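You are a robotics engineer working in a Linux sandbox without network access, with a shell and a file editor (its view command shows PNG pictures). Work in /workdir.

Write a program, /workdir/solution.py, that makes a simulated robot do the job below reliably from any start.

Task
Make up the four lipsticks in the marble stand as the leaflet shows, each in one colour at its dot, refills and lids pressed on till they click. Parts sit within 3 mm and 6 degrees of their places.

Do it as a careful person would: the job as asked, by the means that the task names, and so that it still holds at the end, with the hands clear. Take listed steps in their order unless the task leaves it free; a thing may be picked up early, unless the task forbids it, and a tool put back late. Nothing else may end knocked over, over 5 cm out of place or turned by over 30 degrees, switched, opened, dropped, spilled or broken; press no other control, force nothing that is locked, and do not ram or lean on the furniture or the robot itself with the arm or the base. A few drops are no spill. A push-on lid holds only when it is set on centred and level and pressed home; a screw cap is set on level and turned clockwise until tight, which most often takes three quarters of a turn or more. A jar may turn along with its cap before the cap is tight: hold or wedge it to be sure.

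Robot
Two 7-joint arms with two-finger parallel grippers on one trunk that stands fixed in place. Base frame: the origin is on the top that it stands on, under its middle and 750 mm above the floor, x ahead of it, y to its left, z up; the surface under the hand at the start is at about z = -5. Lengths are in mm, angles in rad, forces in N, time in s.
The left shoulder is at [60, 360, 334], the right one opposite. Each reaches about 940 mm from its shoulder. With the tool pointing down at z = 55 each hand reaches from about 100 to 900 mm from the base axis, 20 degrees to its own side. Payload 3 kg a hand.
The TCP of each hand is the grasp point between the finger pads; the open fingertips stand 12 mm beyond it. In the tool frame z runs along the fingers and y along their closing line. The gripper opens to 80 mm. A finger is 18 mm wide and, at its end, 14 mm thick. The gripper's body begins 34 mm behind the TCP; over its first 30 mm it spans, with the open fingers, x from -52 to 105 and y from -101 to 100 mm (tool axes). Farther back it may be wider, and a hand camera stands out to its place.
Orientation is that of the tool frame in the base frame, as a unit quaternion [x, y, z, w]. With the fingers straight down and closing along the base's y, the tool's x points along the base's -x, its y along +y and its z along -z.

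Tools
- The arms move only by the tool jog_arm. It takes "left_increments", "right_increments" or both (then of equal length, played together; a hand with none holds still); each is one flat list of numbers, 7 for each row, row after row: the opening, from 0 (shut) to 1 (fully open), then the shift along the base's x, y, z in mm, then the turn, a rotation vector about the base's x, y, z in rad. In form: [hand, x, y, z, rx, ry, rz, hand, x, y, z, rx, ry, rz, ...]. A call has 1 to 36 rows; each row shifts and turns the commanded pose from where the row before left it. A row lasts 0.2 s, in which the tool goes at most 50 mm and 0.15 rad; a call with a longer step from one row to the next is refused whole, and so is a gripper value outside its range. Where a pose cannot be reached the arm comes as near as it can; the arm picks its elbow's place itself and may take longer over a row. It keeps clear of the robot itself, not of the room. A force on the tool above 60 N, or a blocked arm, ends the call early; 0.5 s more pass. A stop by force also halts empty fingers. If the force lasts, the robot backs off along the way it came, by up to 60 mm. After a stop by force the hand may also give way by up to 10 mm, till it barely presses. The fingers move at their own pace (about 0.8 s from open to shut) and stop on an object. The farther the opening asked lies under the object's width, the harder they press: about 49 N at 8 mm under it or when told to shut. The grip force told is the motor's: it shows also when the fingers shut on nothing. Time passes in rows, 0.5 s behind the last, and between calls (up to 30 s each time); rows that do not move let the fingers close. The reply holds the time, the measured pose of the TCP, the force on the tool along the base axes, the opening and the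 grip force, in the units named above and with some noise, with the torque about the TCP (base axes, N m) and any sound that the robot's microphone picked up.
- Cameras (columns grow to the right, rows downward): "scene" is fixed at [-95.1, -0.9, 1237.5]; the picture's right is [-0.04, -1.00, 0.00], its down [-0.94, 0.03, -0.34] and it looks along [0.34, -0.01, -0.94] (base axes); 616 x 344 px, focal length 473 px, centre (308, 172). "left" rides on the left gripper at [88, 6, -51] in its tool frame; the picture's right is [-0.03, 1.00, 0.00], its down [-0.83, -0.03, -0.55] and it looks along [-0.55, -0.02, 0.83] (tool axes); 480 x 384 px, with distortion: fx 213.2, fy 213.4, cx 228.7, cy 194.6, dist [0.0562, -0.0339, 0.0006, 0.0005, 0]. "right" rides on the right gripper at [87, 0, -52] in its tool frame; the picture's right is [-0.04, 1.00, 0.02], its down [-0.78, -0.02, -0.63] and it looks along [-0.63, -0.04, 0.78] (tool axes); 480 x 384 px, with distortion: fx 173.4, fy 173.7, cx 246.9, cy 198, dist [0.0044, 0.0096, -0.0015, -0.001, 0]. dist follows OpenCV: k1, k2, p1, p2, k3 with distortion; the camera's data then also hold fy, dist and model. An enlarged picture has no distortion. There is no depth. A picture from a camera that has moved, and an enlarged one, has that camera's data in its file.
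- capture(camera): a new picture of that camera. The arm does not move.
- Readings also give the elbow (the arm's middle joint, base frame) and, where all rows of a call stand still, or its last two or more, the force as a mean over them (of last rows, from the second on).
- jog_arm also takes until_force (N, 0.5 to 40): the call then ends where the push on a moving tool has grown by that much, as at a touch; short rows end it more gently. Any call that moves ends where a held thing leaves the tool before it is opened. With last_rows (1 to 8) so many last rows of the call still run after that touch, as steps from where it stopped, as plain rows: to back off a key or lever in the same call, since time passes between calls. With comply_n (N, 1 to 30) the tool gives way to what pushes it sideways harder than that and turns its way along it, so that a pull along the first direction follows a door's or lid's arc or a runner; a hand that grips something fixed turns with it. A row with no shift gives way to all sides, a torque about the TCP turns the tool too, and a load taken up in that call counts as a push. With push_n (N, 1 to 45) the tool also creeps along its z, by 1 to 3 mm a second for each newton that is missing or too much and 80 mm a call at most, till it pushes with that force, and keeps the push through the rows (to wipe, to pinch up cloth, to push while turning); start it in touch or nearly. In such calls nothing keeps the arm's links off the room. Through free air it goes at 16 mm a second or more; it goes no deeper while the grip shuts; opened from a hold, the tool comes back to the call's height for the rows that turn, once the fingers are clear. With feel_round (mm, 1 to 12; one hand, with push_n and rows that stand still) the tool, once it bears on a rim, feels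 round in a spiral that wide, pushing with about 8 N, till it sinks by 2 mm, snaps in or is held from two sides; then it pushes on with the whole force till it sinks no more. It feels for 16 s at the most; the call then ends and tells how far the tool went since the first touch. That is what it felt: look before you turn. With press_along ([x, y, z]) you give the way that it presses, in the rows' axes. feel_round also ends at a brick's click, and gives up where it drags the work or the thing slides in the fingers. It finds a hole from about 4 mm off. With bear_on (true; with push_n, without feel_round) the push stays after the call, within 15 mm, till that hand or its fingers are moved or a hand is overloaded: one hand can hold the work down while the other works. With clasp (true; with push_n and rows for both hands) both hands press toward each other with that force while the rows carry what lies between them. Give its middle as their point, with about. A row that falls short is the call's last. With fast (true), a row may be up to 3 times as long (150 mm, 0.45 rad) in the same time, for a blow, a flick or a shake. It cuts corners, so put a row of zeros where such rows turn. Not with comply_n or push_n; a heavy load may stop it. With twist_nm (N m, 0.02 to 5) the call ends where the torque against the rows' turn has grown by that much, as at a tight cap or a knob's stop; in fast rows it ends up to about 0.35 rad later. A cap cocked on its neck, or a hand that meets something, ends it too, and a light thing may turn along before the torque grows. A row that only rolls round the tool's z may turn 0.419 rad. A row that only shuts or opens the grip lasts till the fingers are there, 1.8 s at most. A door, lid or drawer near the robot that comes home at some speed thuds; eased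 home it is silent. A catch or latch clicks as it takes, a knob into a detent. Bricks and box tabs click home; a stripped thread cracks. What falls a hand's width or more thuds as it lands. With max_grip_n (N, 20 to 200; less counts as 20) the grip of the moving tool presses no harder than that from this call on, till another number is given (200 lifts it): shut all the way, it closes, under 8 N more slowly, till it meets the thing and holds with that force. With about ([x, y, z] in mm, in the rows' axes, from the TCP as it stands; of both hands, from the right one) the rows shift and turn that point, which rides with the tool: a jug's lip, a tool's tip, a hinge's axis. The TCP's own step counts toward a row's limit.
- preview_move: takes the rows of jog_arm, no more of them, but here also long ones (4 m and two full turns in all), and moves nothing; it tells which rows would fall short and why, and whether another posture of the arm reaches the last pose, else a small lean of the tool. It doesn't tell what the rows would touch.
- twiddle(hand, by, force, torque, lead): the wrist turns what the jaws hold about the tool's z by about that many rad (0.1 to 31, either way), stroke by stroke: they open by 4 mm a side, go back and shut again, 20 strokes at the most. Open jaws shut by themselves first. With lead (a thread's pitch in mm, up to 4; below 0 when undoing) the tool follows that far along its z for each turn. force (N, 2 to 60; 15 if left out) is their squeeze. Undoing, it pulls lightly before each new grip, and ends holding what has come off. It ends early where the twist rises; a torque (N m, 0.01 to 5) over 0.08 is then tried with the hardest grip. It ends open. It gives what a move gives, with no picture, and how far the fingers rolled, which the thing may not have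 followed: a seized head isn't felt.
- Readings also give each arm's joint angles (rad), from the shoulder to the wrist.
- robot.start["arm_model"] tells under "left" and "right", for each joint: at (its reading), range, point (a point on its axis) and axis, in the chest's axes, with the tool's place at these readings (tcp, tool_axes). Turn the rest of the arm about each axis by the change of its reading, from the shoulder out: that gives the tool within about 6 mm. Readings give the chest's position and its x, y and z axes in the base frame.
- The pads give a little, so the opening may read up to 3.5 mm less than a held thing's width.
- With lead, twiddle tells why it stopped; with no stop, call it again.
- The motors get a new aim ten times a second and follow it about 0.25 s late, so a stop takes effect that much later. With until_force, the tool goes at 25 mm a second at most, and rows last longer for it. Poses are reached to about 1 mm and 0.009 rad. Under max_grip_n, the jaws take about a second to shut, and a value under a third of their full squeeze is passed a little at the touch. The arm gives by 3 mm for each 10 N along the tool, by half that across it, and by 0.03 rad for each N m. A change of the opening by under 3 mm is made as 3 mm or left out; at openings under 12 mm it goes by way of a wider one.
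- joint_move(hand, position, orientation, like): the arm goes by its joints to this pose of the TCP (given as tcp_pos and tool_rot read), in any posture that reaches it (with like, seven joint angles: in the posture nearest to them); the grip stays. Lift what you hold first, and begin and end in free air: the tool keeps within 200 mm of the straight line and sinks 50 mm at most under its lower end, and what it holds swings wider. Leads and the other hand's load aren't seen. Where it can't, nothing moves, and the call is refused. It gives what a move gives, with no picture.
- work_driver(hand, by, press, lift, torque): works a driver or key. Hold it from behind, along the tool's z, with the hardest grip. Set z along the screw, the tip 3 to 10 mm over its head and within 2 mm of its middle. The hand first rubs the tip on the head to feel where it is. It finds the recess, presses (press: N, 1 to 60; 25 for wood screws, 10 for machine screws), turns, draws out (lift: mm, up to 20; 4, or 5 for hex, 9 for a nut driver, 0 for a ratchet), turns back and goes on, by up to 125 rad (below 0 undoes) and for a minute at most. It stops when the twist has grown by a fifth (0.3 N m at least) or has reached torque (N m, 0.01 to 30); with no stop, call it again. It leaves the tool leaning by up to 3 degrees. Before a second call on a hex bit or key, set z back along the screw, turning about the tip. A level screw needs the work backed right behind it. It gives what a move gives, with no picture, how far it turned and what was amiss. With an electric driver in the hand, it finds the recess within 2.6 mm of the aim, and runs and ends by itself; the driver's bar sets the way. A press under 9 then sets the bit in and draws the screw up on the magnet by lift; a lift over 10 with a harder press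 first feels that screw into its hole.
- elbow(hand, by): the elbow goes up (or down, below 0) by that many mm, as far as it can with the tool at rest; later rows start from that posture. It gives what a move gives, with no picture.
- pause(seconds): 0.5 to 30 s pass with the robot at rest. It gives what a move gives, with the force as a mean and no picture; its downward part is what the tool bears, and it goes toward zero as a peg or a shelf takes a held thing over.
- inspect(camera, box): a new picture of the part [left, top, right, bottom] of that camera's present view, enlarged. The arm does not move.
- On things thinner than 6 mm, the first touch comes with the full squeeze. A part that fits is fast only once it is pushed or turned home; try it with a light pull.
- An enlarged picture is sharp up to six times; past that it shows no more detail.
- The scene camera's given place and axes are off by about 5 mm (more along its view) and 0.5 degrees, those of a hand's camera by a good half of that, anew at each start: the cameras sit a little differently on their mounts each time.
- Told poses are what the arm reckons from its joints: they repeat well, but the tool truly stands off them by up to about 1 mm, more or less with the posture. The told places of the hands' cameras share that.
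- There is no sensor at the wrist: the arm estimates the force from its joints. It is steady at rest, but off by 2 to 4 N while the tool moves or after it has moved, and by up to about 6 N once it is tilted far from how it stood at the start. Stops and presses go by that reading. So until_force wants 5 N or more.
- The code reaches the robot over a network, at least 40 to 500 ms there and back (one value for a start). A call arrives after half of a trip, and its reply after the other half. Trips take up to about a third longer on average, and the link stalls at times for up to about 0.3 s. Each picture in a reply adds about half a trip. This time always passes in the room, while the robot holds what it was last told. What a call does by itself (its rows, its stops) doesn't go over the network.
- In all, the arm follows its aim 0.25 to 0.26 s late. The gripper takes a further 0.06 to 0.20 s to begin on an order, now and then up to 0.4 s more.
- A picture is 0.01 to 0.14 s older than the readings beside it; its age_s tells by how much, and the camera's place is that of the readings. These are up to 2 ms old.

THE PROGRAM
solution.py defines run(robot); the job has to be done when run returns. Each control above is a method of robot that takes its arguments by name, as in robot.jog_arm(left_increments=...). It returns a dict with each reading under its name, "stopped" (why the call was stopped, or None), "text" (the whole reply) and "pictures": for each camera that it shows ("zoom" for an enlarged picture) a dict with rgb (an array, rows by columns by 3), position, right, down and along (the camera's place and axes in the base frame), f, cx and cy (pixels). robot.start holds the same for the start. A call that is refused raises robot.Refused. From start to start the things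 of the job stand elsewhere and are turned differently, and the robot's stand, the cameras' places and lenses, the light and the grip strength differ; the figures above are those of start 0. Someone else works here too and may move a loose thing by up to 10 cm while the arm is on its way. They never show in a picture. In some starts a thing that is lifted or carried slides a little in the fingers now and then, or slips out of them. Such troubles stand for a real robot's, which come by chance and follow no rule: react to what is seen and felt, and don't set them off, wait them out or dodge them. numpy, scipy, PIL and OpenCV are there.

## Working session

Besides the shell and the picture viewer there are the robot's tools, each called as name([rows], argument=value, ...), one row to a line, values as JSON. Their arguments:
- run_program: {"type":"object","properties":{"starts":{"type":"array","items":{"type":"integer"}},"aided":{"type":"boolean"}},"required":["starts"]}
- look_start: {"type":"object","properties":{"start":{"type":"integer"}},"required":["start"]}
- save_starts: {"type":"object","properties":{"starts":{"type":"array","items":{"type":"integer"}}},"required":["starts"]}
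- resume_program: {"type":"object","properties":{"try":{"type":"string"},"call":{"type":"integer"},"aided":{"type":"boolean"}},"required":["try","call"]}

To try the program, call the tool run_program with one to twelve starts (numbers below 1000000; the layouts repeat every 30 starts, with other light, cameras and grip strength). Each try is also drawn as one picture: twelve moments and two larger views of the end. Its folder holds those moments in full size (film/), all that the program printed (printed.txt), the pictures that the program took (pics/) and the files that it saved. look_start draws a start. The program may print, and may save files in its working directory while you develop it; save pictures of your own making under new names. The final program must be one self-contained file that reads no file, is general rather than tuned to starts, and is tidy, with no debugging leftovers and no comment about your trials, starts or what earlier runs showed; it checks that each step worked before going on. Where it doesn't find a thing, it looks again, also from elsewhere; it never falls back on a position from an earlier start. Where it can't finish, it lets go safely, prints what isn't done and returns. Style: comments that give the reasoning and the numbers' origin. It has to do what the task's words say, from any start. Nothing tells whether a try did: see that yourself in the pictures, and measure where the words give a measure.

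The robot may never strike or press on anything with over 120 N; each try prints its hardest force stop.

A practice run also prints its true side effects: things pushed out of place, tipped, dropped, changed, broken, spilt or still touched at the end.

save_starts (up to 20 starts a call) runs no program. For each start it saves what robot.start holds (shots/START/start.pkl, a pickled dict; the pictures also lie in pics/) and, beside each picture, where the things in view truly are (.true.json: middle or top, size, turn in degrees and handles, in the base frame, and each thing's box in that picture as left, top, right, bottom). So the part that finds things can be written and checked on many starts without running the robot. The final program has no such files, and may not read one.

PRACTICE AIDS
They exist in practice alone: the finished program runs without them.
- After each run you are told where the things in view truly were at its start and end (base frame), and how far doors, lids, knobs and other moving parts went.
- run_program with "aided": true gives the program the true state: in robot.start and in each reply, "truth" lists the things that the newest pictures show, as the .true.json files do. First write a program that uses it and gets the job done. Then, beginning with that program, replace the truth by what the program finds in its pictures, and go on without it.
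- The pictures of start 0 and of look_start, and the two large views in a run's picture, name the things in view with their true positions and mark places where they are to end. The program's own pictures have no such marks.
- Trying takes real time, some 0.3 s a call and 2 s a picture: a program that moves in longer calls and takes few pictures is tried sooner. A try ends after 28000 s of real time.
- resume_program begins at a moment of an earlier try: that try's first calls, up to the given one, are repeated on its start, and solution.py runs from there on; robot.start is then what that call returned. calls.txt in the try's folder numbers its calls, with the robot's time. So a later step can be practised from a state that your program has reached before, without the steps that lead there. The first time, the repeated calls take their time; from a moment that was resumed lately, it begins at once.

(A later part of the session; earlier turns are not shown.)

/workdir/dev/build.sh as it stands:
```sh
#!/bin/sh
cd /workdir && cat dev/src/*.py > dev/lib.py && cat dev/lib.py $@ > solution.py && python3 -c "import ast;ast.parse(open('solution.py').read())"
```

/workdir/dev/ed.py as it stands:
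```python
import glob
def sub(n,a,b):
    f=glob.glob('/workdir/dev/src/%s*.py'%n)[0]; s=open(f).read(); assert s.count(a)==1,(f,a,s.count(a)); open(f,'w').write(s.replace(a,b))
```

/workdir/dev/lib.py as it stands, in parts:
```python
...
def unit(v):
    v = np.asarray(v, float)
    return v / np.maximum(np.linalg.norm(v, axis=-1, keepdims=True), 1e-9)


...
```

```bash
cd /workdir/dev; python3 - <<'EOF'
from ed import sub
sub('60','(a + b - unit(b - a) * part.length) / 2, 1.0\n','(a + b - unit(b - a) * part.length) / 2, 1.05\n')
EOF
./build.sh dev/dbg.py; grep -c "harness" ../solution.py; awk 'length>120' lib.py; python3 -m pyflakes lib.py 2>&1 | head
```

```text
0
python3.13: No module named pyflakes
```

run_program(starts=[95,100,114,117,91,102,99,108,112,118,110,116])

```text
start 95: the program ran to its end; ended at 873 s after 452 calls; force stops 0; side effects: none; picture: runs/051_start95/film.png
truly, at the start (base frame, mm): lipstick stand middle [372.0, -40.0, 9.0], turned -70.0 degrees; lipstick case middle [185.0, -69.0, 15.0], turned -152.0 degrees; lipstick case middle [287.0, 86.0, 15.0], turned 93.0 degrees; lipstick case middle [254.0, 315.0, 15.0], turned 63.0 degrees; lipstick case middle [366.0, -188.0, 15.0], turned -147.0 degrees; lipstick refill middle [480.0, -65.0, 31.0], turned 126.0 degrees; lipstick lid middle [142.0, -217.0, 9.0], turned 154.0 degrees; lipstick refill middle [503.0, -226.0, 6.0], turned 56.0 degrees; lipstick lid middle [451.0, -336.0, 9.0], turned 27.0 degrees; lipstick refill middle [405.0, 154.0, 6.0], turned -35.0 degrees; lipstick lid middle [336.0, -277.0, 9.0], turned -98.0 degrees; lipstick refill middle [478.0, -115.0, 31.0], turned -149.0 degrees; lipstick lid middle [284.0, -405.0, 9.0],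 turned 69.0 degrees; leaflet middle [623.0, -70.0, 128.0], turned -89.0 degrees; refill rack middle [479.0, -90.0, 7.0], turned -93.0 degrees
truly, at the end (base frame, mm): lipstick stand middle [373.0, -40.0, 9.0], turned -70.0 degrees; lipstick case middle [355.0, 33.0, 23.0], turned -76.0 degrees; lipstick case middle [372.0, -14.0, 23.0], turned 34.0 degrees; lipstick case middle [406.0, -106.0, 23.0], turned 32.0 degrees; lipstick refill middle [355.0, 33.0, 53.0], turned 156.0 degrees; lipstick lid middle [355.0, 33.0, 65.0], turned 96.0 degrees; lipstick refill middle [372.0, -14.0, 53.0], turned 49.0 degrees; lipstick lid middle [372.0, -14.0, 65.0], turned 90.0 degrees; lipstick refill middle [389.0, -60.0, 53.0], turned -90.0 degrees; lipstick lid middle [389.0, -60.0, 65.0], turned 30.0 degrees; lipstick refill middle [406.0, -106.0, 53.0], turned -148.0 degrees; lipstick lid middle [406.0, -106.0, 65.0], turned 150.0 degrees
All four lipsticks are made up.

start 100: the program ran to its end; ended at 663 s after 442 calls; force stops 1, the hardest at 60 N; side effects: none; picture: runs/051_start100/film.png
truly, at the start (base frame, mm): lipstick stand middle [313.0, 63.0, 7.0], turned -108.0 degrees; lipstick case middle [255.0, 229.0, 12.0], turned -25.0 degrees; lipstick case middle [390.0, 421.0, 12.0], turned 120.0 degrees; lipstick case middle [208.0, 165.0, 12.0], turned 74.0 degrees; lipstick case middle [310.0, -159.0, 12.0], turned 13.0 degrees; lipstick refill middle [433.0, 125.0, 28.0], turned 85.0 degrees; lipstick lid middle [238.0, -169.0, 6.0], turned -162.0 degrees; lipstick refill middle [410.0, -113.0, 4.0], turned -25.0 degrees; lipstick lid middle [273.0, 306.0, 18.0], turned -77.0 degrees; lipstick refill middle [445.0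, 172.0, 28.0], turned -8.0 degrees; lipstick lid middle [204.0, -60.0, 6.0], turned 81.0 degrees; lipstick refill middle [453.0, -43.0, 4.0], turned -137.0 degrees; lipstick lid middle [253.0, -267.0, 6.0], turned -104.0 degrees; leaflet middle [582.0, 77.0, 134.0], turned -94.0 degrees; refill rack middle [427.0, 102.0, 5.0], turned -105.0 degrees
truly, at the end (base frame, mm): lipstick stand middle [313.0, 64.0, 7.0], turned -108.0 degrees; lipstick case middle [343.0, 130.0, 20.0], turned -85.0 degrees; lipstick case middle [328.0, 84.0, 20.0], turned 45.0 degrees; lipstick case middle [313.0, 38.0, 20.0], turned -109.0 degrees; lipstick case middle [297.0, -8.0, 20.0], turned 73.0 degrees; lipstick refill middle [343.0, 130.0, 50.0], turned 101.0 degrees; lipstick lid middle [343.0, 130.0, 61.0], turned 46.0 degrees; lipstick lid middle [328.0, 84.0, 61.0], turned 73.0 degrees; lipstick refill middle [313.0, 38.0, 50.0], turned 21.0 degrees; lipstick lid middle [313.0, 38.0, 61.0], turned 30.0 degrees; lipstick refill middle [297.0, -8.0, 50.0], turned 153.0 degrees; lipstick lid middle [297.0, -8.0, 61.0], turned -119.0 degrees
All four lipsticks are made up.

start 114: the program ran to its end; ended at 925 s after 535 calls; force stops 0; side effects: none; picture: runs/051_start114/film.png
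truly, at the start (base frame, mm): lipstick stand middle [269.0, -36.0, 10.0], turned 88.0 degrees; lipstick case middle [287.0, 317.0, 16.0], turned 80.0 degrees; lipstick case middle [360.0, 211.0, 16.0], turned -86.0 degrees; lipstick case middle [138.0, 89.0, 16.0], turned -58.0 degrees; lipstick case middle [131.0, 226.0, 16.0], turned 163.0 degrees; lipstick refill middle [413.0, 153.0, 7.0], turned -93.0 degrees; lipstick lid middle [281.0, -270.0, 9.0], turned -126.0 degrees; lipstick refill middle [366.0, -134.0, 7.0], turned 13.0 degrees; lipstick lid middle [285.0, -196.0, 9.0], turned -117.0 degrees; lipstick refill middle [362.0, 18.0, 33.0], turned 0.0 degrees; lipstick lid middle [174.0, -260.0, 9.0], turned 67.0 degrees; lipstick refill middle [345.0, 119.0, 33.0], turned 136.0 degrees; lipstick lid middle [86.0, -157.0, 9.0], turned 15.0 degrees; leaflet middle [522.0, 67.0, 123.0], turned -93.0 degrees; refill rack middle [358.0, 43.0, 8.0], turned -80.0 degrees
truly, at the end (base frame, mm): lipstick stand middle [270.0, -37.0, 10.0], turned 88.0 degrees; lipstick case middle [259.0, -113.0, 24.0], turned 51.0 degrees; lipstick case middle [261.0, -62.0, 24.0], turned -86.0 degrees; lipstick case middle [264.0, -11.0, 24.0], turned -95.0 degrees; lipstick case middle [265.0, 40.0, 24.0], turned 58.0 degrees; lipstick refill middle [259.0, -113.0, 55.0], turned -101.0 degrees; lipstick lid middle [259.0, -113.0, 67.0], turned -179.0 degrees; lipstick refill middle [261.0, -62.0, 55.0], turned -133.0 degrees; lipstick lid middle [261.0, -62.0, 67.0], turned -166.0 degrees; lipstick lid middle [264.0, -11.0, 67.0], turned -127.0 degrees; lipstick lid middle [265.0, 40.0, 67.0], turned 167.0 degrees
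All four lipsticks are made up.

start 117: the program ran to its end; ended at 989 s after 515 calls; force stops 0; side effects: none; picture: runs/051_start117/film.png
truly, at the start (base frame, mm): lipstick stand middle [308.0, 6.0, 11.0], turned -98.0 degrees; lipstick case middle [379.0, 156.0, 16.0], turned -54.0 degrees; lipstick case middle [287.0, 215.0, 16.0], turned 111.0 degrees; lipstick case middle [185.0, -38.0, 16.0], turned -7.0 degrees; lipstick case middle [124.0, -253.0, 16.0], turned -159.0 degrees; lipstick refill middle [395.0, -38.0, 32.0], turned -43.0 degrees; lipstick lid middle [343.0, -281.0, 10.0], turned -60.0 degrees; lipstick refill middle [429.0, -162.0, 7.0], turned -30.0 degrees; lipstick lid middle [252.0, -179.0, 10.0], turned -67.0 degrees; lipstick refill middle [449.0, 96.0, 7.0], turned 53.0 degrees; lipstick lid middle [310.0, -221.0, 10.0], turned -7.0 degrees; lipstick refill middle [400.0, 11.0, 32.0], turned 100.0 degrees; lipstick lid middle [397.0, 265.0, 10.0], turned -148.0 degrees; leaflet middle [572.0, -38.0, 137.0], turned -100.0 degrees; refill rack middle [398.0, -13.0, 9.0], turned -97.0 degrees
truly, at the end (base frame, mm): lipstick stand middle [313.0, 6.0, 11.0], turned -97.0 degrees; lipstick case middle [329.0, 78.0, 24.0], turned -98.0 degrees; lipstick case middle [323.0, 29.0, 24.0], turned 53.0 degrees; lipstick lid middle [329.0, 78.0, 65.0], turned 180.0 degrees; lipstick refill middle [323.0, 29.0, 54.0], turned 137.0 degrees; lipstick lid middle [323.0, 29.0, 65.0], turned 150.0 degrees; lipstick refill middle [318.0, -19.0, 54.0], turned 151.0 degrees; lipstick lid middle [318.0, -19.0, 65.0], turned -120.0 degrees; lipstick lid middle [312.0, -67.0, 65.0], turned 90.0 degrees
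Setback: the left hand did not get hold of the purple case.
Setback: the left hand did not get hold of the purple case.
All four lipsticks are made up.

start 91: the program ran to its end; ended at 729 s after 418 calls; force stops 0; side effects: none; picture: runs/051_start91/film.png
truly, at the start (base frame, mm): lipstick stand middle [274.0, 124.0, 4.0], turned 101.0 degrees; lipstick case middle [536.0, 343.0, 10.0], turned 23.0 degrees; lipstick case middle [200.0, -62.0, 10.0], turned 92.0 degrees; lipstick case middle [348.0, -270.0, 10.0], turned -15.0 degrees; lipstick case middle [408.0, 239.0, 10.0], turned 110.0 degrees; lipstick refill middle [460.0, 80.0, 1.0], turned 89.0 degrees; lipstick lid middle [428.0, -314.0, 4.0], turned -167.0 degrees; lipstick refill middle [373.0, 63.0, 26.0], turned 19.0 degrees; lipstick lid middle [316.0, -140.0, 4.0], turned -11.0 degrees; lipstick refill middle [370.0, 14.0, 26.0], turned 169.0 degrees; lipstick lid middle [233.0, -122.0, 4.0], turned 168.0 degrees; lipstick refill middle [378.0, 160.0, 26.0], turned 50.0 degrees; lipstick lid middle [338.0, 289.0, 4.0], turned -111.0 degrees; leaflet middle [589.0, 99.0, 120.0], turned -84.0 degrees; refill rack middle [374.0, 87.0, 2.0], turned -93.0 degrees
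truly, at the end (base frame, mm): lipstick stand middle [273.0, 124.0, 4.0], turned 100.0 degrees; lipstick case middle [279.0, 51.0, 18.0], turned -143.0 degrees; lipstick case middle [270.0, 99.0, 18.0], turned 55.0 degrees; lipstick case middle [261.0, 147.0, 18.0], turned 153.0 degrees; lipstick case middle [253.0, 195.0, 18.0], turned 49.0 degrees; lipstick refill middle [279.0, 51.0, 47.0], turned 137.0 degrees; lipstick lid middle [279.0, 51.0, 59.0], turned -166.0 degrees; lipstick refill middle [270.0, 99.0, 47.0], turned 76.0 degrees; lipstick lid middle [270.0, 99.0, 59.0], turned -165.0 degrees; lipstick refill middle [261.0, 147.0, 47.0], turned 127.0 degrees; lipstick lid middle [261.0, 147.0, 59.0], turned -166.0 degrees; lipstick refill middle [253.0, 195.0, 47.0], turned -85.0 degrees; lipstick lid middle [253.0, 195.0, 59.0], turned -15.0 degrees
All four lipsticks are made up.

start 102: the program ran to its end; ended at 923 s after 540 calls; force stops 0; side effects: none; picture: runs/051_start102/film.png
truly, at the start (base frame, mm): lipstick stand middle [326.0, -101.0, 5.0], turned -106.0 degrees; lipstick case middle [457.0, 106.0, 11.0], turned 137.0 degrees; lipstick case middle [373.0, 40.0, 11.0], turned 148.0 degrees; lipstick case middle [429.0, 44.0, 11.0], turned -26.0 degrees; lipstick case middle [471.0, 183.0, 11.0], turned 45.0 degrees; lipstick refill middle [419.0, -25.0, 2.0], turned -108.0 degrees; lipstick lid middle [482.0, -376.0, 5.0], turned 162.0 degrees; lipstick refill middle [414.0, -134.0, 2.0], turned 100.0 degrees; lipstick lid middle [404.0, -204.0, 5.0], turned -93.0 degrees; lipstick refill middle [476.0, 40.0, 2.0], turned 156.0 degrees; lipstick lid middle [103.0, -146.0, 5.0], turned 32.0 degrees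; lipstick refill middle [447.0, -117.0, 2.0], turned -97.0 degrees; lipstick lid middle [283.0, -258.0, 5.0], turned -98.0 degrees; leaflet middle [626.0, -95.0, 136.0], turned -93.0 degrees; refill rack middle [480.0, -86.0, 3.0], turned -93.0 degrees
truly, at the end (base frame, mm): lipstick stand middle [266.0, -69.0, 5.0], turned -109.0 degrees; lipstick case middle [297.0, -4.0, 19.0], turned -43.0 degrees; lipstick case middle [282.0, -49.0, 19.0], turned -167.0 degrees; lipstick case middle [266.0, -95.0, 19.0], turned 154.0 degrees; lipstick case middle [251.0, -140.0, 19.0], turned -143.0 degrees; lipstick lid middle [297.0, -4.0, 59.0], turned -157.0 degrees; lipstick lid middle [282.0, -49.0, 59.0], turned -134.0 degrees; lipstick refill middle [266.0, -95.0, 48.0], turned 70.0 degrees; lipstick lid middle [266.0, -95.0, 59.0], turned 105.0 degrees; lipstick refill middle [251.0, -140.0, 48.0], turned -93.0 degrees; lipstick lid middle [251.0, -140.0, 59.0], turned 105.0 degrees
Setback: the fingers did not meet the stand.
All four lipsticks are made up.

start 99: the program ran to its end; ended at 1154 s after 552 calls; force stops 0; side effects: none; picture: runs/051_start99/film.png
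truly, at the start (base frame, mm): lipstick stand middle [359.0, 100.0, 8.0], turned -94.0 degrees; lipstick case middle [321.0, 419.0, 14.0], turned -152.0 degrees; lipstick case middle [371.0, 314.0, 14.0], turned 75.0 degrees; lipstick case middle [215.0, 26.0, 14.0], turned 86.0 degrees; lipstick case middle [449.0, 330.0, 14.0], turned -121.0 degrees; lipstick refill middle [517.0, 102.0, 5.0], turned -165.0 degrees; lipstick lid middle [384.0, -195.0, 7.0], turned 74.0 degrees; lipstick refill middle [490.0, -95.0, 5.0], turned 89.0 degrees; lipstick lid middle [419.0, -101.0, 7.0], turned 177.0 degrees; lipstick refill middle [344.0, 231.0, 5.0], turned 2.0 degrees; lipstick lid middle [236.0, -107.0, 7.0], turned -124.0 degrees; lipstick refill middle [453.0, 64.0, 5.0], turned -77.0 degrees; lipstick lid middle [245.0, -220.0, 7.0], turned 61.0 degrees; leaflet middle [637.0, 88.0, 136.0], turned -85.0 degrees; refill rack middle [490.0, 75.0, 6.0], turned -85.0 degrees
truly, at the end (base frame, mm): lipstick stand middle [358.0, 101.0, 8.0], turned -95.0 degrees; lipstick case middle [368.0, 124.0, 21.0], turned 107.0 degrees; lipstick case middle [364.0, 77.0, 21.0], turned 26.0 degrees; lipstick case middle [360.0, 30.0, 21.0], turned -106.0 degrees; lipstick refill middle [372.0, 171.0, 50.0], turned 151.0 degrees; lipstick lid middle [372.0, 171.0, 61.0], turned -178.0 degrees; lipstick refill middle [368.0, 124.0, 50.0], turned 82.0 degrees; lipstick lid middle [368.0, 124.0, 61.0], turned 31.0 degrees; lipstick refill middle [364.0, 77.0, 50.0], turned 112.0 degrees; lipstick lid middle [364.0, 77.0, 61.0], turned 61.0 degrees; lipstick refill middle [360.0, 30.0, 50.0], turned -76.0 degrees; lipstick lid middle [360.0, 30.0, 61.0], turned 61.0 degrees
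All four lipsticks are made up.

start 108: the program ran to its end; ended at 1072 s after 539 calls; force stops 0; side effects: none; picture: runs/051_start108/film.png
truly, at the start (base frame, mm): lipstick stand middle [342.0, 16.0, 2.0], turned -96.0 degrees; lipstick case middle [328.0, 282.0, 8.0], turned 173.0 degrees; lipstick case middle [231.0, 161.0, 8.0], turned -28.0 degrees; lipstick case middle [330.0, 216.0, 8.0], turned -22.0 degrees; lipstick case middle [545.0, 341.0, 8.0], turned 91.0 degrees; lipstick refill middle [508.0, -25.0, -1.0], turned 155.0 degrees; lipstick lid middle [354.0, -313.0, 2.0], turned -159.0 degrees; lipstick refill middle [452.0, -173.0, -1.0], turned 52.0 degrees; lipstick lid middle [429.0, -229.0, 14.0], turned -53.0 degrees; lipstick refill middle [441.0, 154.0, -1.0], turned 40.0 degrees; lipstick lid middle [208.0, -129.0, 2.0], turned 53.0 degrees; lipstick refill middle [434.0, -87.0, -1.0], turned 93.0 degrees; lipstick lid middle [282.0, -379.0, 2.0], turned -77.0 degrees; leaflet middle [624.0, -14.0, 124.0], turned -94.0 degrees; refill rack middle [478.0, -3.0, 1.0], turned 86.0 degrees
truly, at the end (base frame, mm): lipstick stand middle [342.0, 16.0, 2.0], turned -96.0 degrees; lipstick case middle [358.0, 87.0, 16.0], turned -6.0 degrees; lipstick case middle [353.0, 39.0, 16.0], turned -178.0 degrees; lipstick case middle [348.0, -8.0, 16.0], turned -67.0 degrees; lipstick case middle [343.0, -56.0, 16.0], turned 123.0 degrees; lipstick refill middle [358.0, 87.0, 45.0], turned 174.0 degrees; lipstick lid middle [358.0, 87.0, 56.0], turned 149.0 degrees; lipstick refill middle [353.0, 39.0, 45.0], turned -91.0 degrees; lipstick lid middle [353.0, 39.0, 56.0], turned 21.0 degrees; lipstick refill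 middle [348.0, -8.0, 45.0], turned 90.0 degrees; lipstick lid middle [348.0, -8.0, 56.0], turned 149.0 degrees; lipstick refill middle [343.0, -56.0, 45.0], turned 176.0 degrees; lipstick lid middle [343.0, -56.0, 56.0], turned 78.0 degrees
All four lipsticks are made up.

start 112: the program ran to its end; ended at 1331 s after 826 calls; force stops 0; side effects: purple lid is still touched; picture: runs/051_start112/film.png
truly, at the start (base frame, mm): lipstick stand middle [336.0, -99.0, 11.0], turned 108.0 degrees; lipstick case middle [240.0, 155.0, 18.0], turned 126.0 degrees; lipstick case middle [433.0, -282.0, 18.0], turned -115.0 degrees; lipstick case middle [327.0, 133.0, 18.0], turned 75.0 degrees; lipstick case middle [169.0, -188.0, 18.0], turned 29.0 degrees; lipstick refill middle [397.0, 88.0, 8.0], turned -102.0 degrees; lipstick lid middle [252.0, 232.0, 11.0], turned -38.0 degrees; lipstick refill middle [513.0, -96.0, 8.0], turned -2.0 degrees; lipstick lid middle [488.0, -242.0, 24.0], turned -90.0 degrees; lipstick refill middle [390.0, 185.0, 8.0], turned -11.0 degrees; lipstick refill middle [407.0, -50.0, 8.0], turned -74.0 degrees; lipstick lid middle [253.0, -293.0, 11.0], turned 4.0 degrees; leaflet middle [597.0, 33.0, 138.0], turned -76.0 degrees; refill rack middle [455.0, -4.0, 9.0], turned -76.0 degrees
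truly, at the end (base frame, mm): lipstick stand middle [336.0, -99.0, 11.0], turned 108.0 degrees; lipstick case middle [352.0, -177.0, 26.0], turned 86.0 degrees; lipstick case middle [336.0, -127.0, 26.0], turned -55.0 degrees; lipstick case middle [320.0, -77.0, 26.0], turned 60.0 degrees; lipstick case middle [304.0, -26.0, 26.0], turned 134.0 degrees; lipstick refill middle [352.0, -177.0, 58.0], turned -102.0 degrees; lipstick refill middle [336.0, -127.0, 58.0], turned 176.0 degrees; lipstick lid middle [488.0, -242.0, 24.0], turned -90.0 degrees; lipstick refill middle [320.0, -77.0, 58.0], turned -102.0 degrees; lipstick refill middle [304.0, -26.0, 58.0], turned -98.0 degrees; lipstick lid middle [528.0, -330.0, 104.0], turned -89.0 degrees; refill rack middle [455.0, -4.0, 9.0], turned -76.0 degrees; leaflet middle [597.0, 33.0, 138.0], turned -76.0 degrees
Setback: the orange case is hard to make out from this side.
Setback: the purple lid is not where it was.
Setback: the right arm was held up on its way.
Setback: the right arm was held up on its way.
Setback: the right arm was held up on its way.
Setback: the right arm was held up on its way.
Setback: the right arm was held up on its way.
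Setback: the right arm was held up on its way.
Setback: the right arm was held up on its way.
Setback: the right arm was held up on its way.
Setback: the right arm was held up on its way.
Setback: the right arm was held up on its way.
Setback: the right arm was held up on its way.
Setback: the right arm was held up on its way.
Setback: the right arm was held up on its way.
Setback: the right arm was held up on its way.
Setback: the right arm was held up on its way.
Setback: the right arm was held up on its way.
Setback: the right arm was held up on its way.
Setback: the right arm was held up on its way.
Setback: the right arm was held up on its way.
Setback: the right arm was held up on its way.
Setback: the right arm was held up on its way.
Setback: the right arm was held up on its way.
Setback: the right arm was held up on its way.
Setback: the right arm was held up on its way.
Setback: the right arm was held up on its way.
Setback: the right arm was held up on its way.
Setback: the right arm was held up on its way.
Setback: the right arm was held up on its way.
Setback: the right arm was held up on its way.
Setback: the right arm was held up on its way.
Setback: the right arm was held up on its way.
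Setback: the right arm was held up on its way.
Setback: the right arm was held up on its way.
Setback: the right arm was held up on its way.
Setback: the right arm was held up on its way.
Setback: the right arm was held up on its way.
Setback: the right arm was held up on its way.
Setback: the right arm was held up on its way.
Setback: the right arm was held up on its way.
Setback: the right arm was held up on its way.
Setback: the right arm was held up on its way.
Setback: the right arm was held up on its way.
Setback: the right arm was held up on its way.
Setback: the right arm was held up on its way.
Setback: the right arm was held up on its way.
Setback: the right arm was held up on its way.
Not in place: red lid, orange lid, pink lid, purple lid.

start 118: the program ran to its end; ended at 902 s after 535 calls; force stops 0; side effects: none; picture: runs/051_start118/film.png
truly, at the start (base frame, mm): lipstick stand middle [363.0, -32.0, 9.0], turned -94.0 degrees; lipstick case middle [242.0, 224.0, 14.0], turned 32.0 degrees; lipstick case middle [297.0, -167.0, 14.0], turned 47.0 degrees; lipstick case middle [273.0, -78.0, 14.0], turned -49.0 degrees; lipstick case middle [505.0, 171.0, 14.0], turned 119.0 degrees; lipstick refill middle [457.0, 35.0, 5.0], turned -30.0 degrees; lipstick lid middle [471.0, -259.0, 20.0], turned -51.0 degrees; lipstick refill middle [443.0, -67.0, 5.0], turned 35.0 degrees; lipstick lid middle [322.0, 266.0, 20.0], turned -100.0 degrees; lipstick refill middle [406.0, 144.0, 5.0], turned -107.0 degrees; lipstick lid middle [249.0, -304.0, 8.0], turned 135.0 degrees; lipstick refill middle [450.0, -21.0, 5.0], turned -55.0 degrees; lipstick lid middle [182.0, -118.0, 8.0], turned 81.0 degrees; leaflet middle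 [633.0, -81.0, 127.0], turned -98.0 degrees; refill rack middle [498.0, -17.0, 7.0], turned -99.0 degrees
truly, at the end (base frame, mm): lipstick stand middle [365.0, -32.0, 9.0], turned -96.0 degrees; lipstick case middle [380.0, 38.0, 22.0], turned -38.0 degrees; lipstick case middle [375.0, -9.0, 22.0], turned 105.0 degrees; lipstick case middle [370.0, -57.0, 22.0], turned 145.0 degrees; lipstick case middle [366.0, -104.0, 22.0], turned -57.0 degrees; lipstick refill middle [380.0, 38.0, 51.0], turned -106.0 degrees; lipstick lid middle [380.0, 38.0, 62.0], turned -67.0 degrees; lipstick refill middle [375.0, -9.0, 51.0], turned -44.0 degrees; lipstick lid middle [375.0, -9.0, 62.0], turned 109.0 degrees; lipstick refill middle [370.0, -57.0, 51.0], turned 59.0 degrees; lipstick lid middle [370.0, -57.0, 62.0], turned 129.0 degrees; lipstick refill middle [366.0, -104.0, 51.0], turned -151.0 degrees; lipstick lid middle [366.0, -104.0, 62.0], turned -164.0 degrees
All four lipsticks are made up.

start 110: the program ran to its end; ended at 864 s after 509 calls; force stops 0; side effects: none; picture: runs/051_start110/film.png
truly, at the start (base frame, mm): lipstick stand middle [222.0, -100.0, 12.0], turned 82.0 degrees; lipstick case middle [301.0, 93.0, 18.0], turned -162.0 degrees; lipstick case middle [258.0, 110.0, 18.0], turned -179.0 degrees; lipstick case middle [330.0, -55.0, 18.0], turned -81.0 degrees; lipstick case middle [468.0, 163.0, 18.0], turned -87.0 degrees; lipstick refill middle [380.0, -83.0, 35.0], turned -168.0 degrees; lipstick lid middle [346.0, -383.0, 12.0], turned 20.0 degrees; lipstick refill middle [352.0, -238.0, 9.0], turned 171.0 degrees; lipstick lid middle [225.0, -271.0, 12.0], turned -49.0 degrees; lipstick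 refill middle [362.0, 64.0, 9.0], turned 97.0 degrees; lipstick lid middle [26.0, -106.0, 12.0], turned -61.0 degrees; lipstick refill middle [364.0, -132.0, 35.0], turned -51.0 degrees; lipstick lid middle [262.0, -379.0, 12.0], turned -147.0 degrees; leaflet middle [517.0, -149.0, 129.0], turned -100.0 degrees; refill rack middle [372.0, -107.0, 10.0], turned -108.0 degrees; plastic leaf middle [902.0, -47.0, 18.0], turned 166.0 degrees
truly, at the end (base frame, mm): lipstick stand middle [274.0, -60.0, 12.0], turned 81.0 degrees; lipstick case middle [255.0, -134.0, 26.0], turned -163.0 degrees; lipstick case middle [263.0, -84.0, 26.0], turned 166.0 degrees; lipstick case middle [271.0, -34.0, 26.0], turned -67.0 degrees; lipstick case middle [279.0, 16.0, 26.0], turned -41.0 degrees; lipstick lid middle [255.0, -134.0, 69.0], turned 70.0 degrees; lipstick lid middle [263.0, -84.0, 69.0], turned -165.0 degrees; lipstick lid middle [271.0, -34.0, 69.0], turned 163.0 degrees; lipstick lid middle [279.0, 16.0, 69.0], turned 150.0 degrees
All four lipsticks are made up.

start 116: the program ran to its end; ended at 895 s after 477 calls; force stops 0; side effects: none; picture: runs/051_start116/film.png
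truly, at the start (base frame, mm): lipstick stand middle [352.0, -105.0, 4.0], turned -80.0 degrees; lipstick case middle [298.0, 151.0, 9.0], turned -54.0 degrees; lipstick case middle [169.0, -51.0, 9.0], turned 94.0 degrees; lipstick case middle [149.0, 199.0, 9.0], turned -179.0 degrees; lipstick case middle [279.0, -140.0, 9.0], turned -39.0 degrees; lipstick refill middle [412.0, 89.0, 25.0], turned 162.0 degrees; lipstick lid middle [404.0, -455.0, 3.0], turned -120.0 degrees; lipstick refill middle [480.0, -96.0, 1.0], turned 34.0 degrees; lipstick lid middle [456.0, -246.0, 3.0], turned -68.0 degrees; lipstick refill middle [428.0, 45.0, 25.0], turned 31.0 degrees; lipstick lid middle [298.0, -292.0, 3.0], turned -36.0 degrees; lipstick refill middle [396.0, 133.0, 25.0], turned -177.0 degrees; lipstick lid middle [313.0, -377.0, 3.0], turned -42.0 degrees; leaflet middle [620.0, -12.0, 125.0], turned -77.0 degrees; refill rack middle [420.0, 67.0, 2.0], turned -70.0 degrees
truly, at the end (base frame, mm): lipstick stand middle [352.0, -105.0, 4.0], turned -80.0 degrees; lipstick case middle [347.0, -35.0, 17.0], turned -55.0 degrees; lipstick case middle [356.0, -81.0, 17.0], turned 170.0 degrees; lipstick refill middle [347.0, -35.0, 45.0], turned -18.0 degrees; lipstick lid middle [347.0, -35.0, 56.0], turned -165.0 degrees; lipstick refill middle [356.0, -81.0, 45.0], turned -136.0 degrees; lipstick lid middle [356.0, -81.0, 56.0], turned 149.0 degrees; lipstick refill middle [364.0, -126.0, 45.0], turned -104.0 degrees; lipstick lid middle [364.0, -126.0, 56.0], turned -165.0 degrees; lipstick refill middle [372.0, -173.0, 45.0], turned 167.0 degrees; lipstick lid middle [372.0, -173.0, 56.0], turned 151.0 degrees
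All four lipsticks are made up.
```

```bash
cd /workdir; n=$(grep -n "held up" runs/051_start112/log.txt | head -1 | cut -d: -f1); sed -n "$((n-32)),$((n+26))p" runs/051_start112/log.txt | sed 's/  */ /g' | cut -c1-330
```

```text
 plan grasp purple lid -> right cost 9.8 w 24.1 o 38.1 z [-0.2 0.1 -1. ] x [ 0.8 -0.6 -0.2] 4.8s
 #353 651s jog r [ 400.1 -323.6 619.2] F [-1.3 -0.5 -1.2] o 37.8 
 #354 653s joi l [440.6 -77.6 373.4] F [ 0.1 -1.9 -0.6] o 37.8 dq 0.02 
 #355 654s joi l [486.8 137.3 516.2] F [2. 0. 0.8] o 37.8 dq 0.02 
 #356 656s joi l [399.5 325.1 620. ] F [ 3.4 -0.8 0. ] o 37.8 dq 0.00 
 #357 658s joi r [ 540.8 -476.8 515. ] F [ 0.8 1.2 -1.1] o 37.8 dq 0.02 
 #358 660s joi r [ 612.7 -503.4 376. ] F [0.3 2.3 0.2] o 37.8 dq 0.03 
 #359 662s joi r [ 518.3 -432.1 162.9] F [-1.7 1. 0.6] o 37.8 dq 0.08 
 #360 664s joi r [ 229.8 -380.1 72.9] F [-1.7 -0.1 -0.4] o 37.8 dq 0.02 
 look_closely right ('lid', 3)
 note_parts 
 purple lid [ 232 -383 11] [ 0.8 -0.6 0. ]
 fit pic68 purple lid sup 0.97 d [ 0.3 -0.2 0.1] rot [ 0.3 0.4 -0.1]
 plan grasp purple lid -> right cost 8.5 w 24.1 o 38.1 z [-0.2 0.1 -1. ] x [ 0.8 -0.6 -0.2] 3.2s
 #362 669s jog r [ 226.6 -378.5 55. ] F [-1.6 -0.1 -1.5] o 37.8 
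 #363 672s jog r [ 219.5 -373.6 13.1] F [ 0.1 0.5 -2.4] o 37.8 
 #364 673s jog r [ 219.5 -373.5 13.1] F [ 0.2 0.5 -2.4] o 22.8 
 #365 674s jog r [ 219.5 -373.5 13.1] F [ 0. 0.4 -2.3] o 22.8 
 #366 676s jog r [ 219.3 -373.1 33.6] F [-1.6 0.6 -1.6] o 22.8 
 #367 677s jog r [ 218.8 -373.1 88.6] F [-0.3 -1. -0.9] o 22.8 
HAND_OVER right
 plan handover right -> none 0.1s
PUT_DOWN right
 plan free_place right -> right cost 1.3 w 22.8 o 34.8 z [-0.2 0. -1. ] x [ 1. -0. -0.2] 0.4s
 #368 REFUSED joint_move was refused: it found no way there; nothing moved
 #369 680s jog r [ 306.6 -337.6 76.5] F [-1.4 -0.5 -2.9] o 22.8 
 #370 681s jog r [ 384.1 -330.3 77.2] F [-2.2 -0.2 -1. ] o 22.8 
 #371 682s jog r [ 435. -341. 82.9] F [-0.6 -0.6 0.3] o 22.8 
 #372 REFUSED joint_move was refused: it found no way there; nothing moved
 #373 684s jog r [ 500.2 -289.2 85.5] F [-1.1 -1.9 -2.4] o 22.8 
 #374 685s jog r [ 501.1 -322.3 93.5] F [-0.2 -0.1 -2.3] o 22.8 
 #375 686s jog r [ 466.8 -322.1 89.2] F [ 0. 1. -2.] o 22.8 right hand out of reach, approached as far as the arm can: row 3 (row 3: joint 5, 6 at its end (1 is at the shoulder); short by 5.0 mm and 0.052 rad)
RECOVER the right arm was held up on its way
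 #376 687s jog r [ 465.9 -321.4 96. ] F [-0.9 0.2 0. ] o 22.8 right hand out of reach, approached as far as the arm can: row 1 (row 1: joint 5, 6 at its end (1 is at the shoulder); short by 9.0 mm and 0.0 rad)
HAND_OVER right
 plan handover right -> none 0.1s
PUT_DOWN right
 plan free_place right -> right cost 0.9 w 22.8 o 34.8 z [-0.2 0. -1. ] x [ 1. -0. -0.2] 0.3s
 #377 690s joi r [ 539.4 -222.7 104.5] F [-1.8 1.7 -1.8] o 22.8 dq 0.04 
 #378 REFUSED joint_move was refused: it found no way there; nothing moved
 #379 692s jog r [ 560.7 -231.4 115.5] F [-1.7 1.4 -1. ] o 22.8 
 #380 693s jog r [ 566.9 -256.2 119.5] F [-0.6 -0.3 -1.8] o 22.8 
 #381 694s jog r [ 553.9 -287.6 117.2] F [-0.1 0.7 -0.2] o 22.8 
 #382 REFUSED joint_move was refused: it found no way there; nothing moved
 #383 696s jog r [ 602.5 -275.1 102.6] F [-2.4 1.7 -1.6] o 22.8 
 #384 697s jog r [ 560. -330.1 97.5] F [-0.5 -0.4 -0.9] o 22.8 
 #385 698s jog r [ 508. -327. 95.7] F [-0.6 -1.3 -3.1] o 22.8 right hand out of reach, approached as far as the arm can: row 3 (row 3: joint 5, 6 at its end (1 is at the shoulder); short by 16.0 mm and 0.087 rad)
RECOVER the right arm was held up on its way
 #386 699s jog r [ 506.7 -327.6 105.3] F [-0.3 -1.1 -0.7] o 22.8 right hand out of reach, approached as far as the arm can: row 2 (row 2: joint 5, 6 at its end (1 is at the shoulder); short by 13.0 mm and 0.017 rad)
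PUT_DOWN right
 plan free_place right -> right cost 1.0 w 22.8 o 34.8 z [-0.2 0. -1. ] x [ 1. -0. -0.2] 0.2s
 #387 702s joi r [ 567.9 -228.4 113.2] F [-1.2 -0.1 -0.7] o 22.8 dq 0.01 
 #388 REFUSED joint_move was refused: it found no way there; nothing moved
 #389 703s jog r [ 585.1 -238.2 123. ] F [-0.6 1.9 -1.3] o 22.8 
 #390 704s jog r [ 586.1 -262.1 126.7] F [ 0.5 1.9 -2.4] o 22.8 
 #391 706s jog r [ 568.3 -291.5 121.9] F [-0.8 0.7 -1.6] o 22.8 
 #392 REFUSED joint_move was refused: it found no way there; nothing moved
 #393 707s jog r [ 612.7 -281.3 105.7] F [-1. -1.4 -3.1] o 22.8 
 #394 708s jog r [ 564.7 -334.4 98.6] F [-2.1 -1.6 -2.6] o 22.8 
```

```bash
cd /workdir; cat dev/src/70_planning.py; cat dev/src/20_kinematics.py
```

```text
# ------------------------------------------------------ reaching and travelling

# The robot's own fixed parts: the head's round foot, its bar and mast, and the arms' base plates.
TRUNK = [Box.between((-54, -32, -20), (54, 32, 68)), Box.between((-40, -54, -20), (40, 54, 68)),
         Box.between((-115, -23, 88), (73, 23, 113)), Box.between((-100, -20, 110), (15, 20, 1000)),
         Box.between((-105, 258, -20), (162, 455, 0)), Box.between((-105, -455, -20), (162, -258, 0))]
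TRAVEL_GAP = 12.0     # kept from everything in moves by the joints
TRAVEL_FLOOR = 45.0   # with that gap, it clears an upright lid that was put down unseen
LINK_GAP = 8.0        # always kept between the robot's parts, whose shapes are known only roughly
# The robot's own check keeps about this much from the other arm's fixed base, and from its links.
ARM_GAPS = np.where(np.arange(len(BALLS)) < 3, 13.0, 28.0)


def least(distances, count):
    """For each of count poses, the smallest of all its distances."""
    return np.min([np.full(count, 200.0)] + [d.reshape(count, -1).min(axis=1) for d in distances if d.size], axis=0)


class Hand:
    """The shape of a gripper at some opening, with what it holds, at a row of poses."""

    def __init__(self, arm, places, axes, opening, load=None):
        self.places, self.axes = np.reshape(places, (-1, 3)), np.reshape(axes, (-1, 3, 3))
        self.fingers, self.body, self.loads = finger_boxes(opening), arm.body, [load] if load else []
        tips = np.vstack([finger_points(round(opening))] + [part.surface() for part in self.loads])
        # The body's shape is known less well than the fingers', so it gets 3 mm more room.
        self.extra = np.repeat([0.0, 3.0], [len(tips), len(arm.body_points)])
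        self.points = np.vstack([tips, arm.body_points]) @ self.axes.transpose(0, 2, 1) + self.places[:, None]

    def gap(self, boxes, points=np.zeros((0, 3)), radii=0.0):
        """Per pose, the free room between the hand and some boxes and points (or balls)."""
        local = (points - self.places[:, None]) @ self.axes
        return least([box.distance(self.points) - self.extra for box in boxes if box.distance(self.places).min() < 220]
                     + [solid.distance(local) - radii for solid in self.fingers + self.loads]
                     + [box.distance(local) - radii - 3.0 for box in self.body], len(self.places))

    def gap_to(self, other):
        """The same, to another hand at one pose."""
        pose = Pose(other.places[0], other.axes[0])
        boxes = [box.carried(pose) for box in other.fingers + other.body]
        return self.gap(boxes, np.vstack([box.edges() for box in boxes]))

    def lowest(self):
        return (self.points[..., 2] - self.extra).min(axis=1)


@functools.lru_cache(maxsize=None)
def finger_points(opening):
    return np.vstack([box.edges(4) for box in finger_boxes(opening)])


def downward(place, yaw):
    """The tool pointing down, its camera looking toward that yaw."""
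    return Pose(place, frame(-UP, -heading(yaw)))


def backed(pose, distance):
    return pose.shifted(-distance * pose.R[:, 2])


class Mover:
    """Finds postures and ways for the arms that keep clear of the room and of each other."""

    def __init__(self, arms, room):
        self.arms, self.room = arms, room
        self.chance = np.random.default_rng(0)

    def partner(self, arm):
        return next(other for other in self.arms if other is not arm)

    def fixtures(self):
        return TRUNK + self.room.blocks() + ([self.room.wall()] if self.room.leaflet else [])

    def room_gap(self, hand, but=()):
        points = np.vstack([box.edges() for box in self.fixtures()] + [part.surface() for part in self.room.parts(but)])
        near = np.linalg.norm(points - hand.places[:, None], axis=-1).min(axis=0) < 170
        return hand.gap(self.fixtures(), points[near])

    def robot_gap(self, arm, joints, opening, load=None, partner_joints=None):
        """Per posture, the room left to the robot's other parts, and between the links and the room."""
        partner = self.partner(arm)
        places, axes, balls = arm.kinematics.forward(joints)
        partner_joints = partner.joints if partner_joints is None else partner_joints
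        place, axis, (others,) = partner.kinematics.forward(partner_joints)
        hand, other = Hand(arm, places, axes, opening, load), Hand(partner, place, axis, partner.opening)
        radii, wide = BALL_RADII + LINK_GAP, BALL_RADII + ARM_GAPS
        gaps = [hand.gap_to(other), hand.gap([], others, wide), hand.gap([], balls[:, :7], radii[:7]),
                np.linalg.norm(balls[:, :, None] - others, axis=-1) - BALL_RADII[:, None] - wide,
                np.linalg.norm(balls[:, 11:, None] - balls[:, None, :5], axis=-1) - radii[11:, None] - BALL_RADII[:5],
                balls[:, 6:, 2] - radii[6:] - self.room.table - TRAVEL_FLOOR]
        gaps += [box.distance(balls[:, 6:]) - radii[6:] for box in self.fixtures()]
        gaps += [box.carried(Pose(place[0], axis[0])).distance(balls) - wide for box in partner.body]
        return least(gaps, len(places))

    def reach(self, arm, poses, opening, partner_joints=None, limit=np.inf):
        """The best posture for the first pose from which straight moves lead to the others, and its cost."""
        postures = [arm.kinematics.postures(pose) for pose in poses]
        if not all(map(len, postures)):
            return None, np.inf
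        first = postures[0]
        chain = [later[np.argmin(np.linalg.norm(first[:, None] - later, axis=-1), axis=1)] for later in postures]
        jump = np.max([np.abs(later - first).max(axis=1) for later in chain], axis=0)
        costs = (np.max([arm.kinematics.strain(later) for later in chain], axis=0) + 10 * ramp(jump, 0.4, 0.9)
                 + 0.05 * np.abs(first - arm.joints).sum(axis=1))
        for k in np.argsort(costs)[:60:3]:
            if costs[k] > min(limit, 9.0):
                break
            if self.robot_gap(arm, np.array([later[k] for later in chain]), opening, None, partner_joints).min() > 2:
                return first[k], costs[k]
        return None, np.inf

    def is_clear(self, arm, way, tight):
        """Whether the arm can pass through a list of postures. It may have little room at those in tight."""
        def gaps_at(joints):
            hand = Hand(arm, *arm.kinematics.forward(joints)[:2], arm.opening, arm.load)
            # Until the leaflet has been found, the hands keep above its greatest height.
            floor = self.room.table + (TRAVEL_FLOOR if self.room.leaflet else 320)
            gaps = [self.room_gap(hand), hand.lowest() - floor,
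                    self.robot_gap(arm, joints, arm.opening, arm.load) + LINK_GAP / 2]
            if self.partner(arm).load:
                gaps.append(hand.gap([], self.partner(arm).held.surface()))
            return np.min(gaps, axis=0), hand.points

        for start, end in zip(way, way[1:]):
            steps = np.linspace(start, end, int(np.abs(end - start).max() / 0.06) + 3)
            gaps, points = gaps_at(np.vstack([tight, steps]))
            # Next to a tight posture, the gap need only grow with the distance from it.
            needed = [gaps[k] - 1.5 + 0.04 * np.linalg.norm(points - points[k], axis=-1).max(axis=1)
                      for k in range(len(tight))]
            if np.any(gaps < np.minimum(TRAVEL_GAP, np.min(needed, axis=0))):
                return False
        return True

    def raised(self, arm, joints, lift):
        places, axes, _ = arm.kinematics.forward(joints)
        postures = arm.kinematics.postures(Pose(places[0] + lift * UP, axes[0]))
        return min(postures, key=lambda posture: np.linalg.norm(posture - joints), default=joints)

    def find_way(self, arm, goal):
        """Straight or over the things if that is clear; else ways grow from both ends until two meet."""
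        ends = [arm.joints, goal]
        if self.is_clear(arm, ends, ends):
            return ends
        for lift in (50, 130):
            above = [self.raised(arm, joints, lift) for joints in ends]
            for detour in (above[1:], above[:1], above):
                if self.is_clear(arm, [arm.joints, *detour, goal], ends):
                    return [arm.joints, *detour, goal]
        trees = [[[joints]] for joints in ends]
        for attempt in range(600):
            side = attempt % 2
            between = self.chance.dirichlet((1, 1, 1)) @ [*ends, self.parked(arm)]
            astray = self.chance.normal(0, 0.3 + attempt / 600, 7)
            aim = np.clip(between + astray, arm.kinematics.low + 0.1, arm.kinematics.high - 0.1)
            way = min(trees[side], key=lambda way: np.linalg.norm(way[-1] - aim))
            way = [*way, way[-1] + (aim - way[-1]) * min(1, 0.6 / np.linalg.norm(aim - way[-1]))]
            if self.is_clear(arm, way[-2:], ends):
                trees[side].append(way)
                rest = min(trees[1 - side], key=lambda rest: np.linalg.norm(rest[-1] - way[-1]))
                if self.is_clear(arm, [way[-1], rest[-1]], ends):
                    return rest + way[::-1] if side else way + rest[::-1]
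        raise Setback(f"the {arm.hand} arm finds no clear way")

    def travel(self, arm, goal):
        way = self.find_way(arm, goal)
        for start, end in zip(way, way[1:]):
            # joint_move keeps the tool near a straight line, so a wide arc is given to it in pieces.
            places = arm.kinematics.forward(np.linspace(start, end, 9))[0]
            bulge = np.linalg.norm(places - np.linspace(places[0], places[-1], 9), axis=1).max()
            for joints in np.linspace(start, end, int(np.sqrt(bulge / 35)) + 2)[1:]:
                if np.abs(joints - arm.joints).max() > 0.004:
                    arm.take_posture(joints)

    @staticmethod
    @functools.lru_cache(maxsize=None)
    def parked(arm):
        """High up before its own shoulder: out of the scene camera's view of the table and of the other arm's way."""
        postures = arm.kinematics.postures(downward([400, 0.9 * arm.kinematics.shoulder[1], 620], 0))
        return postures[np.argmin(arm.kinematics.strain(postures))]

    def park(self, *arms):
        for arm in arms:
            if np.abs(arm.joints - self.parked(arm)).max() > 0.1:
                self.travel(arm, self.parked(arm))

    def choose(self, options, but=(), limit=np.inf):
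        """The cheapest option that hand and arm have room for, or None.

        Sets its posture, for the first of its poses, and the widest of its openings that fits.
        """
        best, best_cost = None, limit
        rests = {arm: self.parked(self.partner(arm)) for arm in self.arms}
        for option in sorted(options, key=lambda option: option.cost):
            if option.cost + 0.3 > best_cost:
                break
            places, axes = [pose.p for pose in option.poses], [pose.R for pose in option.poses]
            rooms = []
            for play in option.plays:
                hand = Hand(option.arm, places, axes, option.width + 2 * play)
                gap = self.room_gap(hand, but).min() if hand.lowest().min() > self.room.table else -1
                rooms.append((gap >= 1, min(gap, play) + 0.2 * play, min(gap, play), play))
                if gap >= play - 1 or gap < -8:
                    break
            fits, _, gap, play = max(rooms)
            cost = option.cost + 5 * ramp(gap, 5, 0) ** 2
            if not fits or cost > best_cost:
                continue
            option.opening = option.width + 2 * play
            option.posture, effort = self.reach(option.arm, option.poses, option.opening, rests[option.arm],
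                                                best_cost - cost)
            cost += effort
            if cost < best_cost and option.sequel:
                cost += option.sequel()
            if cost < best_cost:
                best, best_cost = option, cost
        if best:
            best.cost = best_cost
        return best

    def go(self, option):
        self.park(self.partner(option.arm))
        self.travel(option.arm, option.posture)


@dataclasses.dataclass
class Option:
    """One way of doing something with a hand: the poses it passes in straight moves, and its price."""

    arm: Arm
    poses: list
    cost: float = 0.0
    width: float = 0.0          # of what is between the fingers
    plays: tuple = (20.0,)      # room beside it on either side, the most wanted first
    sequel: object = None       # a function that prices what has to follow
    grip: tuple = None
    opening: float = None
    posture: np.ndarray = None


# -------------------------------------------------------------- kinematics

# Link lengths, as the joint points of robot.start["arm_model"] give them.
UPPER_ARM, FOREARM, ELBOW_OFFSET, WRIST_OFFSET, TOOL_LENGTH = 316.0, 384.0, 82.5, 88.0, 207.0

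# Balls that cover the links, as they look in the pictures: (link, place on it, radius).
BALLS = [("post", (0, 0, -305), 92), ("post", (0, 0, -225), 80), ("post", (0, 0, -140), 68),
         ("post", (0, -65, 0), 70), ("post", (0, 65, 0), 70), ("upper", (0, 0, 115), 68),
         ("upper", (0, 0, 220), 65), ("fore", (0, -50, 0), 65), ("fore", (0, 50, 0), 65),
         ("fore", (-82, 0, 95), 65), ("wrist", (0, 10, -195), 62), ("wrist", (0, 65, -95), 50),
         ("wrist", (0, 70, 0), 62), ("wrist", (0, 0, 0), 58), ("tool", (0, 0, -30), 54), ("tool", (0, 0, 50), 52)]
BALL_RADII = np.array([radius for _, _, radius in BALLS], float)


class Kinematics:
    """One arm's joints. The left arm is the right one mirrored in y."""

    def __init__(self, start, hand):
        model = start["arm_model"][hand]
        self.mirror = np.array([1.0, -1.0 if hand == "left" else 1.0, 1.0])
        self.shoulder = np.array(start["chest position"]) + model["point"][0]
        self.low, self.high = np.array(model["range"]).T

    def margin(self, joints):
        """How far the nearest joint is from its stop."""
        return np.minimum(joints - self.low, self.high - joints).min(axis=-1)

    def forward(self, joints):
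        """For rows of joint angles: the TCP, the tool's axes and the middles of the links' balls."""
        joints = np.atleast_2d(joints)
        turns = [turn(np.outer(joints[:, k], [0.0, 1.0, 0.0] if k % 2 else UP)) for k in range(7)]
        post, _, upper, fore, _, wrist, tool = itertools.accumulate(turns, np.matmul)
        elbow = upper @ [ELBOW_OFFSET, 0, UPPER_ARM]
        carpus = elbow + fore @ [-ELBOW_OFFSET, 0, FOREARM]
        flange = carpus + wrist @ [-WRIST_OFFSET, 0, 0]
        links = {"post": (0, post), "upper": (0, upper), "fore": (elbow, fore),
                 "wrist": (carpus, fore @ turns[4]), "tool": (flange, tool)}
        balls = np.stack([links[link][0] + links[link][1] @ place for link, place, _ in BALLS], axis=1)
        return (self.shoulder + (flange + tool[..., 2] * TOOL_LENGTH) * self.mirror,
                tool * np.outer(self.mirror, self.mirror), self.shoulder + balls * self.mirror)

    def postures(self, pose, margin=0.04):
        """All postures that reach a pose, in closed form for a sweep of the last joint."""
        x, y, z = (pose.R * np.outer(self.mirror, self.mirror)).T
        j7, bend, side = (g.ravel() for g in np.meshgrid(
            np.arange(self.low[6], self.high[6], 0.04), [1.0, -1.0], [1.0, -1.0]))
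        outward = np.outer(np.sin(j7), y) - np.outer(np.cos(j7), x)
        axis6 = np.outer(np.sin(j7), x) + np.outer(np.cos(j7), y)
        wrist = (pose.p - self.shoulder) * self.mirror - TOOL_LENGTH * z - WRIST_OFFSET * outward
        span, way = np.linalg.norm(wrist, axis=1), unit(wrist)
        a, b = np.hypot(UPPER_ARM, ELBOW_OFFSET), np.hypot(FOREARM, ELBOW_OFFSET)
        kink_a, kink_b = np.arctan(ELBOW_OFFSET / UPPER_ARM), np.arctan(ELBOW_OFFSET / FOREARM)
        with np.errstate(invalid="ignore", divide="ignore"):   # out of reach gives NaN
            j4 = np.pi + kink_a + kink_b - np.arccos((a * a + b * b - span ** 2) / (2 * a * b))
            off_line = np.arccos((b * b + span ** 2 - a * a) / (2 * b * span)) + kink_b
            along, across = dot(way, outward), way @ z
            slope = np.arctan2(across, along) + bend * np.arccos(np.cos(off_line) / np.hypot(along, across))
            axis5 = np.cos(slope)[:, None] * outward + np.outer(np.sin(slope), z)
            axis4 = unit(np.cross(way, axis5))
            axis3 = np.cos(j4)[:, None] * axis5 - np.sin(j4)[:, None] * np.cross(axis4, axis5)
            j1 = np.arctan2(side * axis3[:, 1], side * axis3[:, 0])
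            j2 = side * np.arccos(np.clip(axis3[:, 2], -1, 1))
            axis2 = np.column_stack([-np.sin(j1), np.cos(j1), 0 * j1])
            j3 = np.arctan2(dot(np.cross(axis2, axis4), axis3), dot(axis2, axis4))
            j5 = np.arctan2(dot(np.cross(axis4, axis6), axis5), dot(axis4, axis6))
            j6 = (np.pi - slope) % (2 * np.pi) - np.pi / 2
            joints = np.column_stack([j1, j2, j3, j4, j5, j6, j7])
            return joints[self.margin(joints) > margin]

    def strain(self, joints):
        """A cost for postures: joints near their stops, and an elbow swung out sideways."""
        room = np.minimum(joints - self.low, self.high - joints)
        # The arm is straight, and cannot follow a line, well before joint 4 meets its stop.
        room[:, 3] = np.minimum(room[:, 3], joints[:, 3] - 0.55)
        sideways = np.sin(joints[:, 1]) * np.sin(joints[:, 2])
        return (np.sum(np.maximum(1 - room / 0.45, 0) ** 2, axis=1) * 3 + 2.5 * sideways ** 2
                + 0.12 * joints[:, 2] ** 2 + 0.04 * joints[:, 4] ** 2)
```

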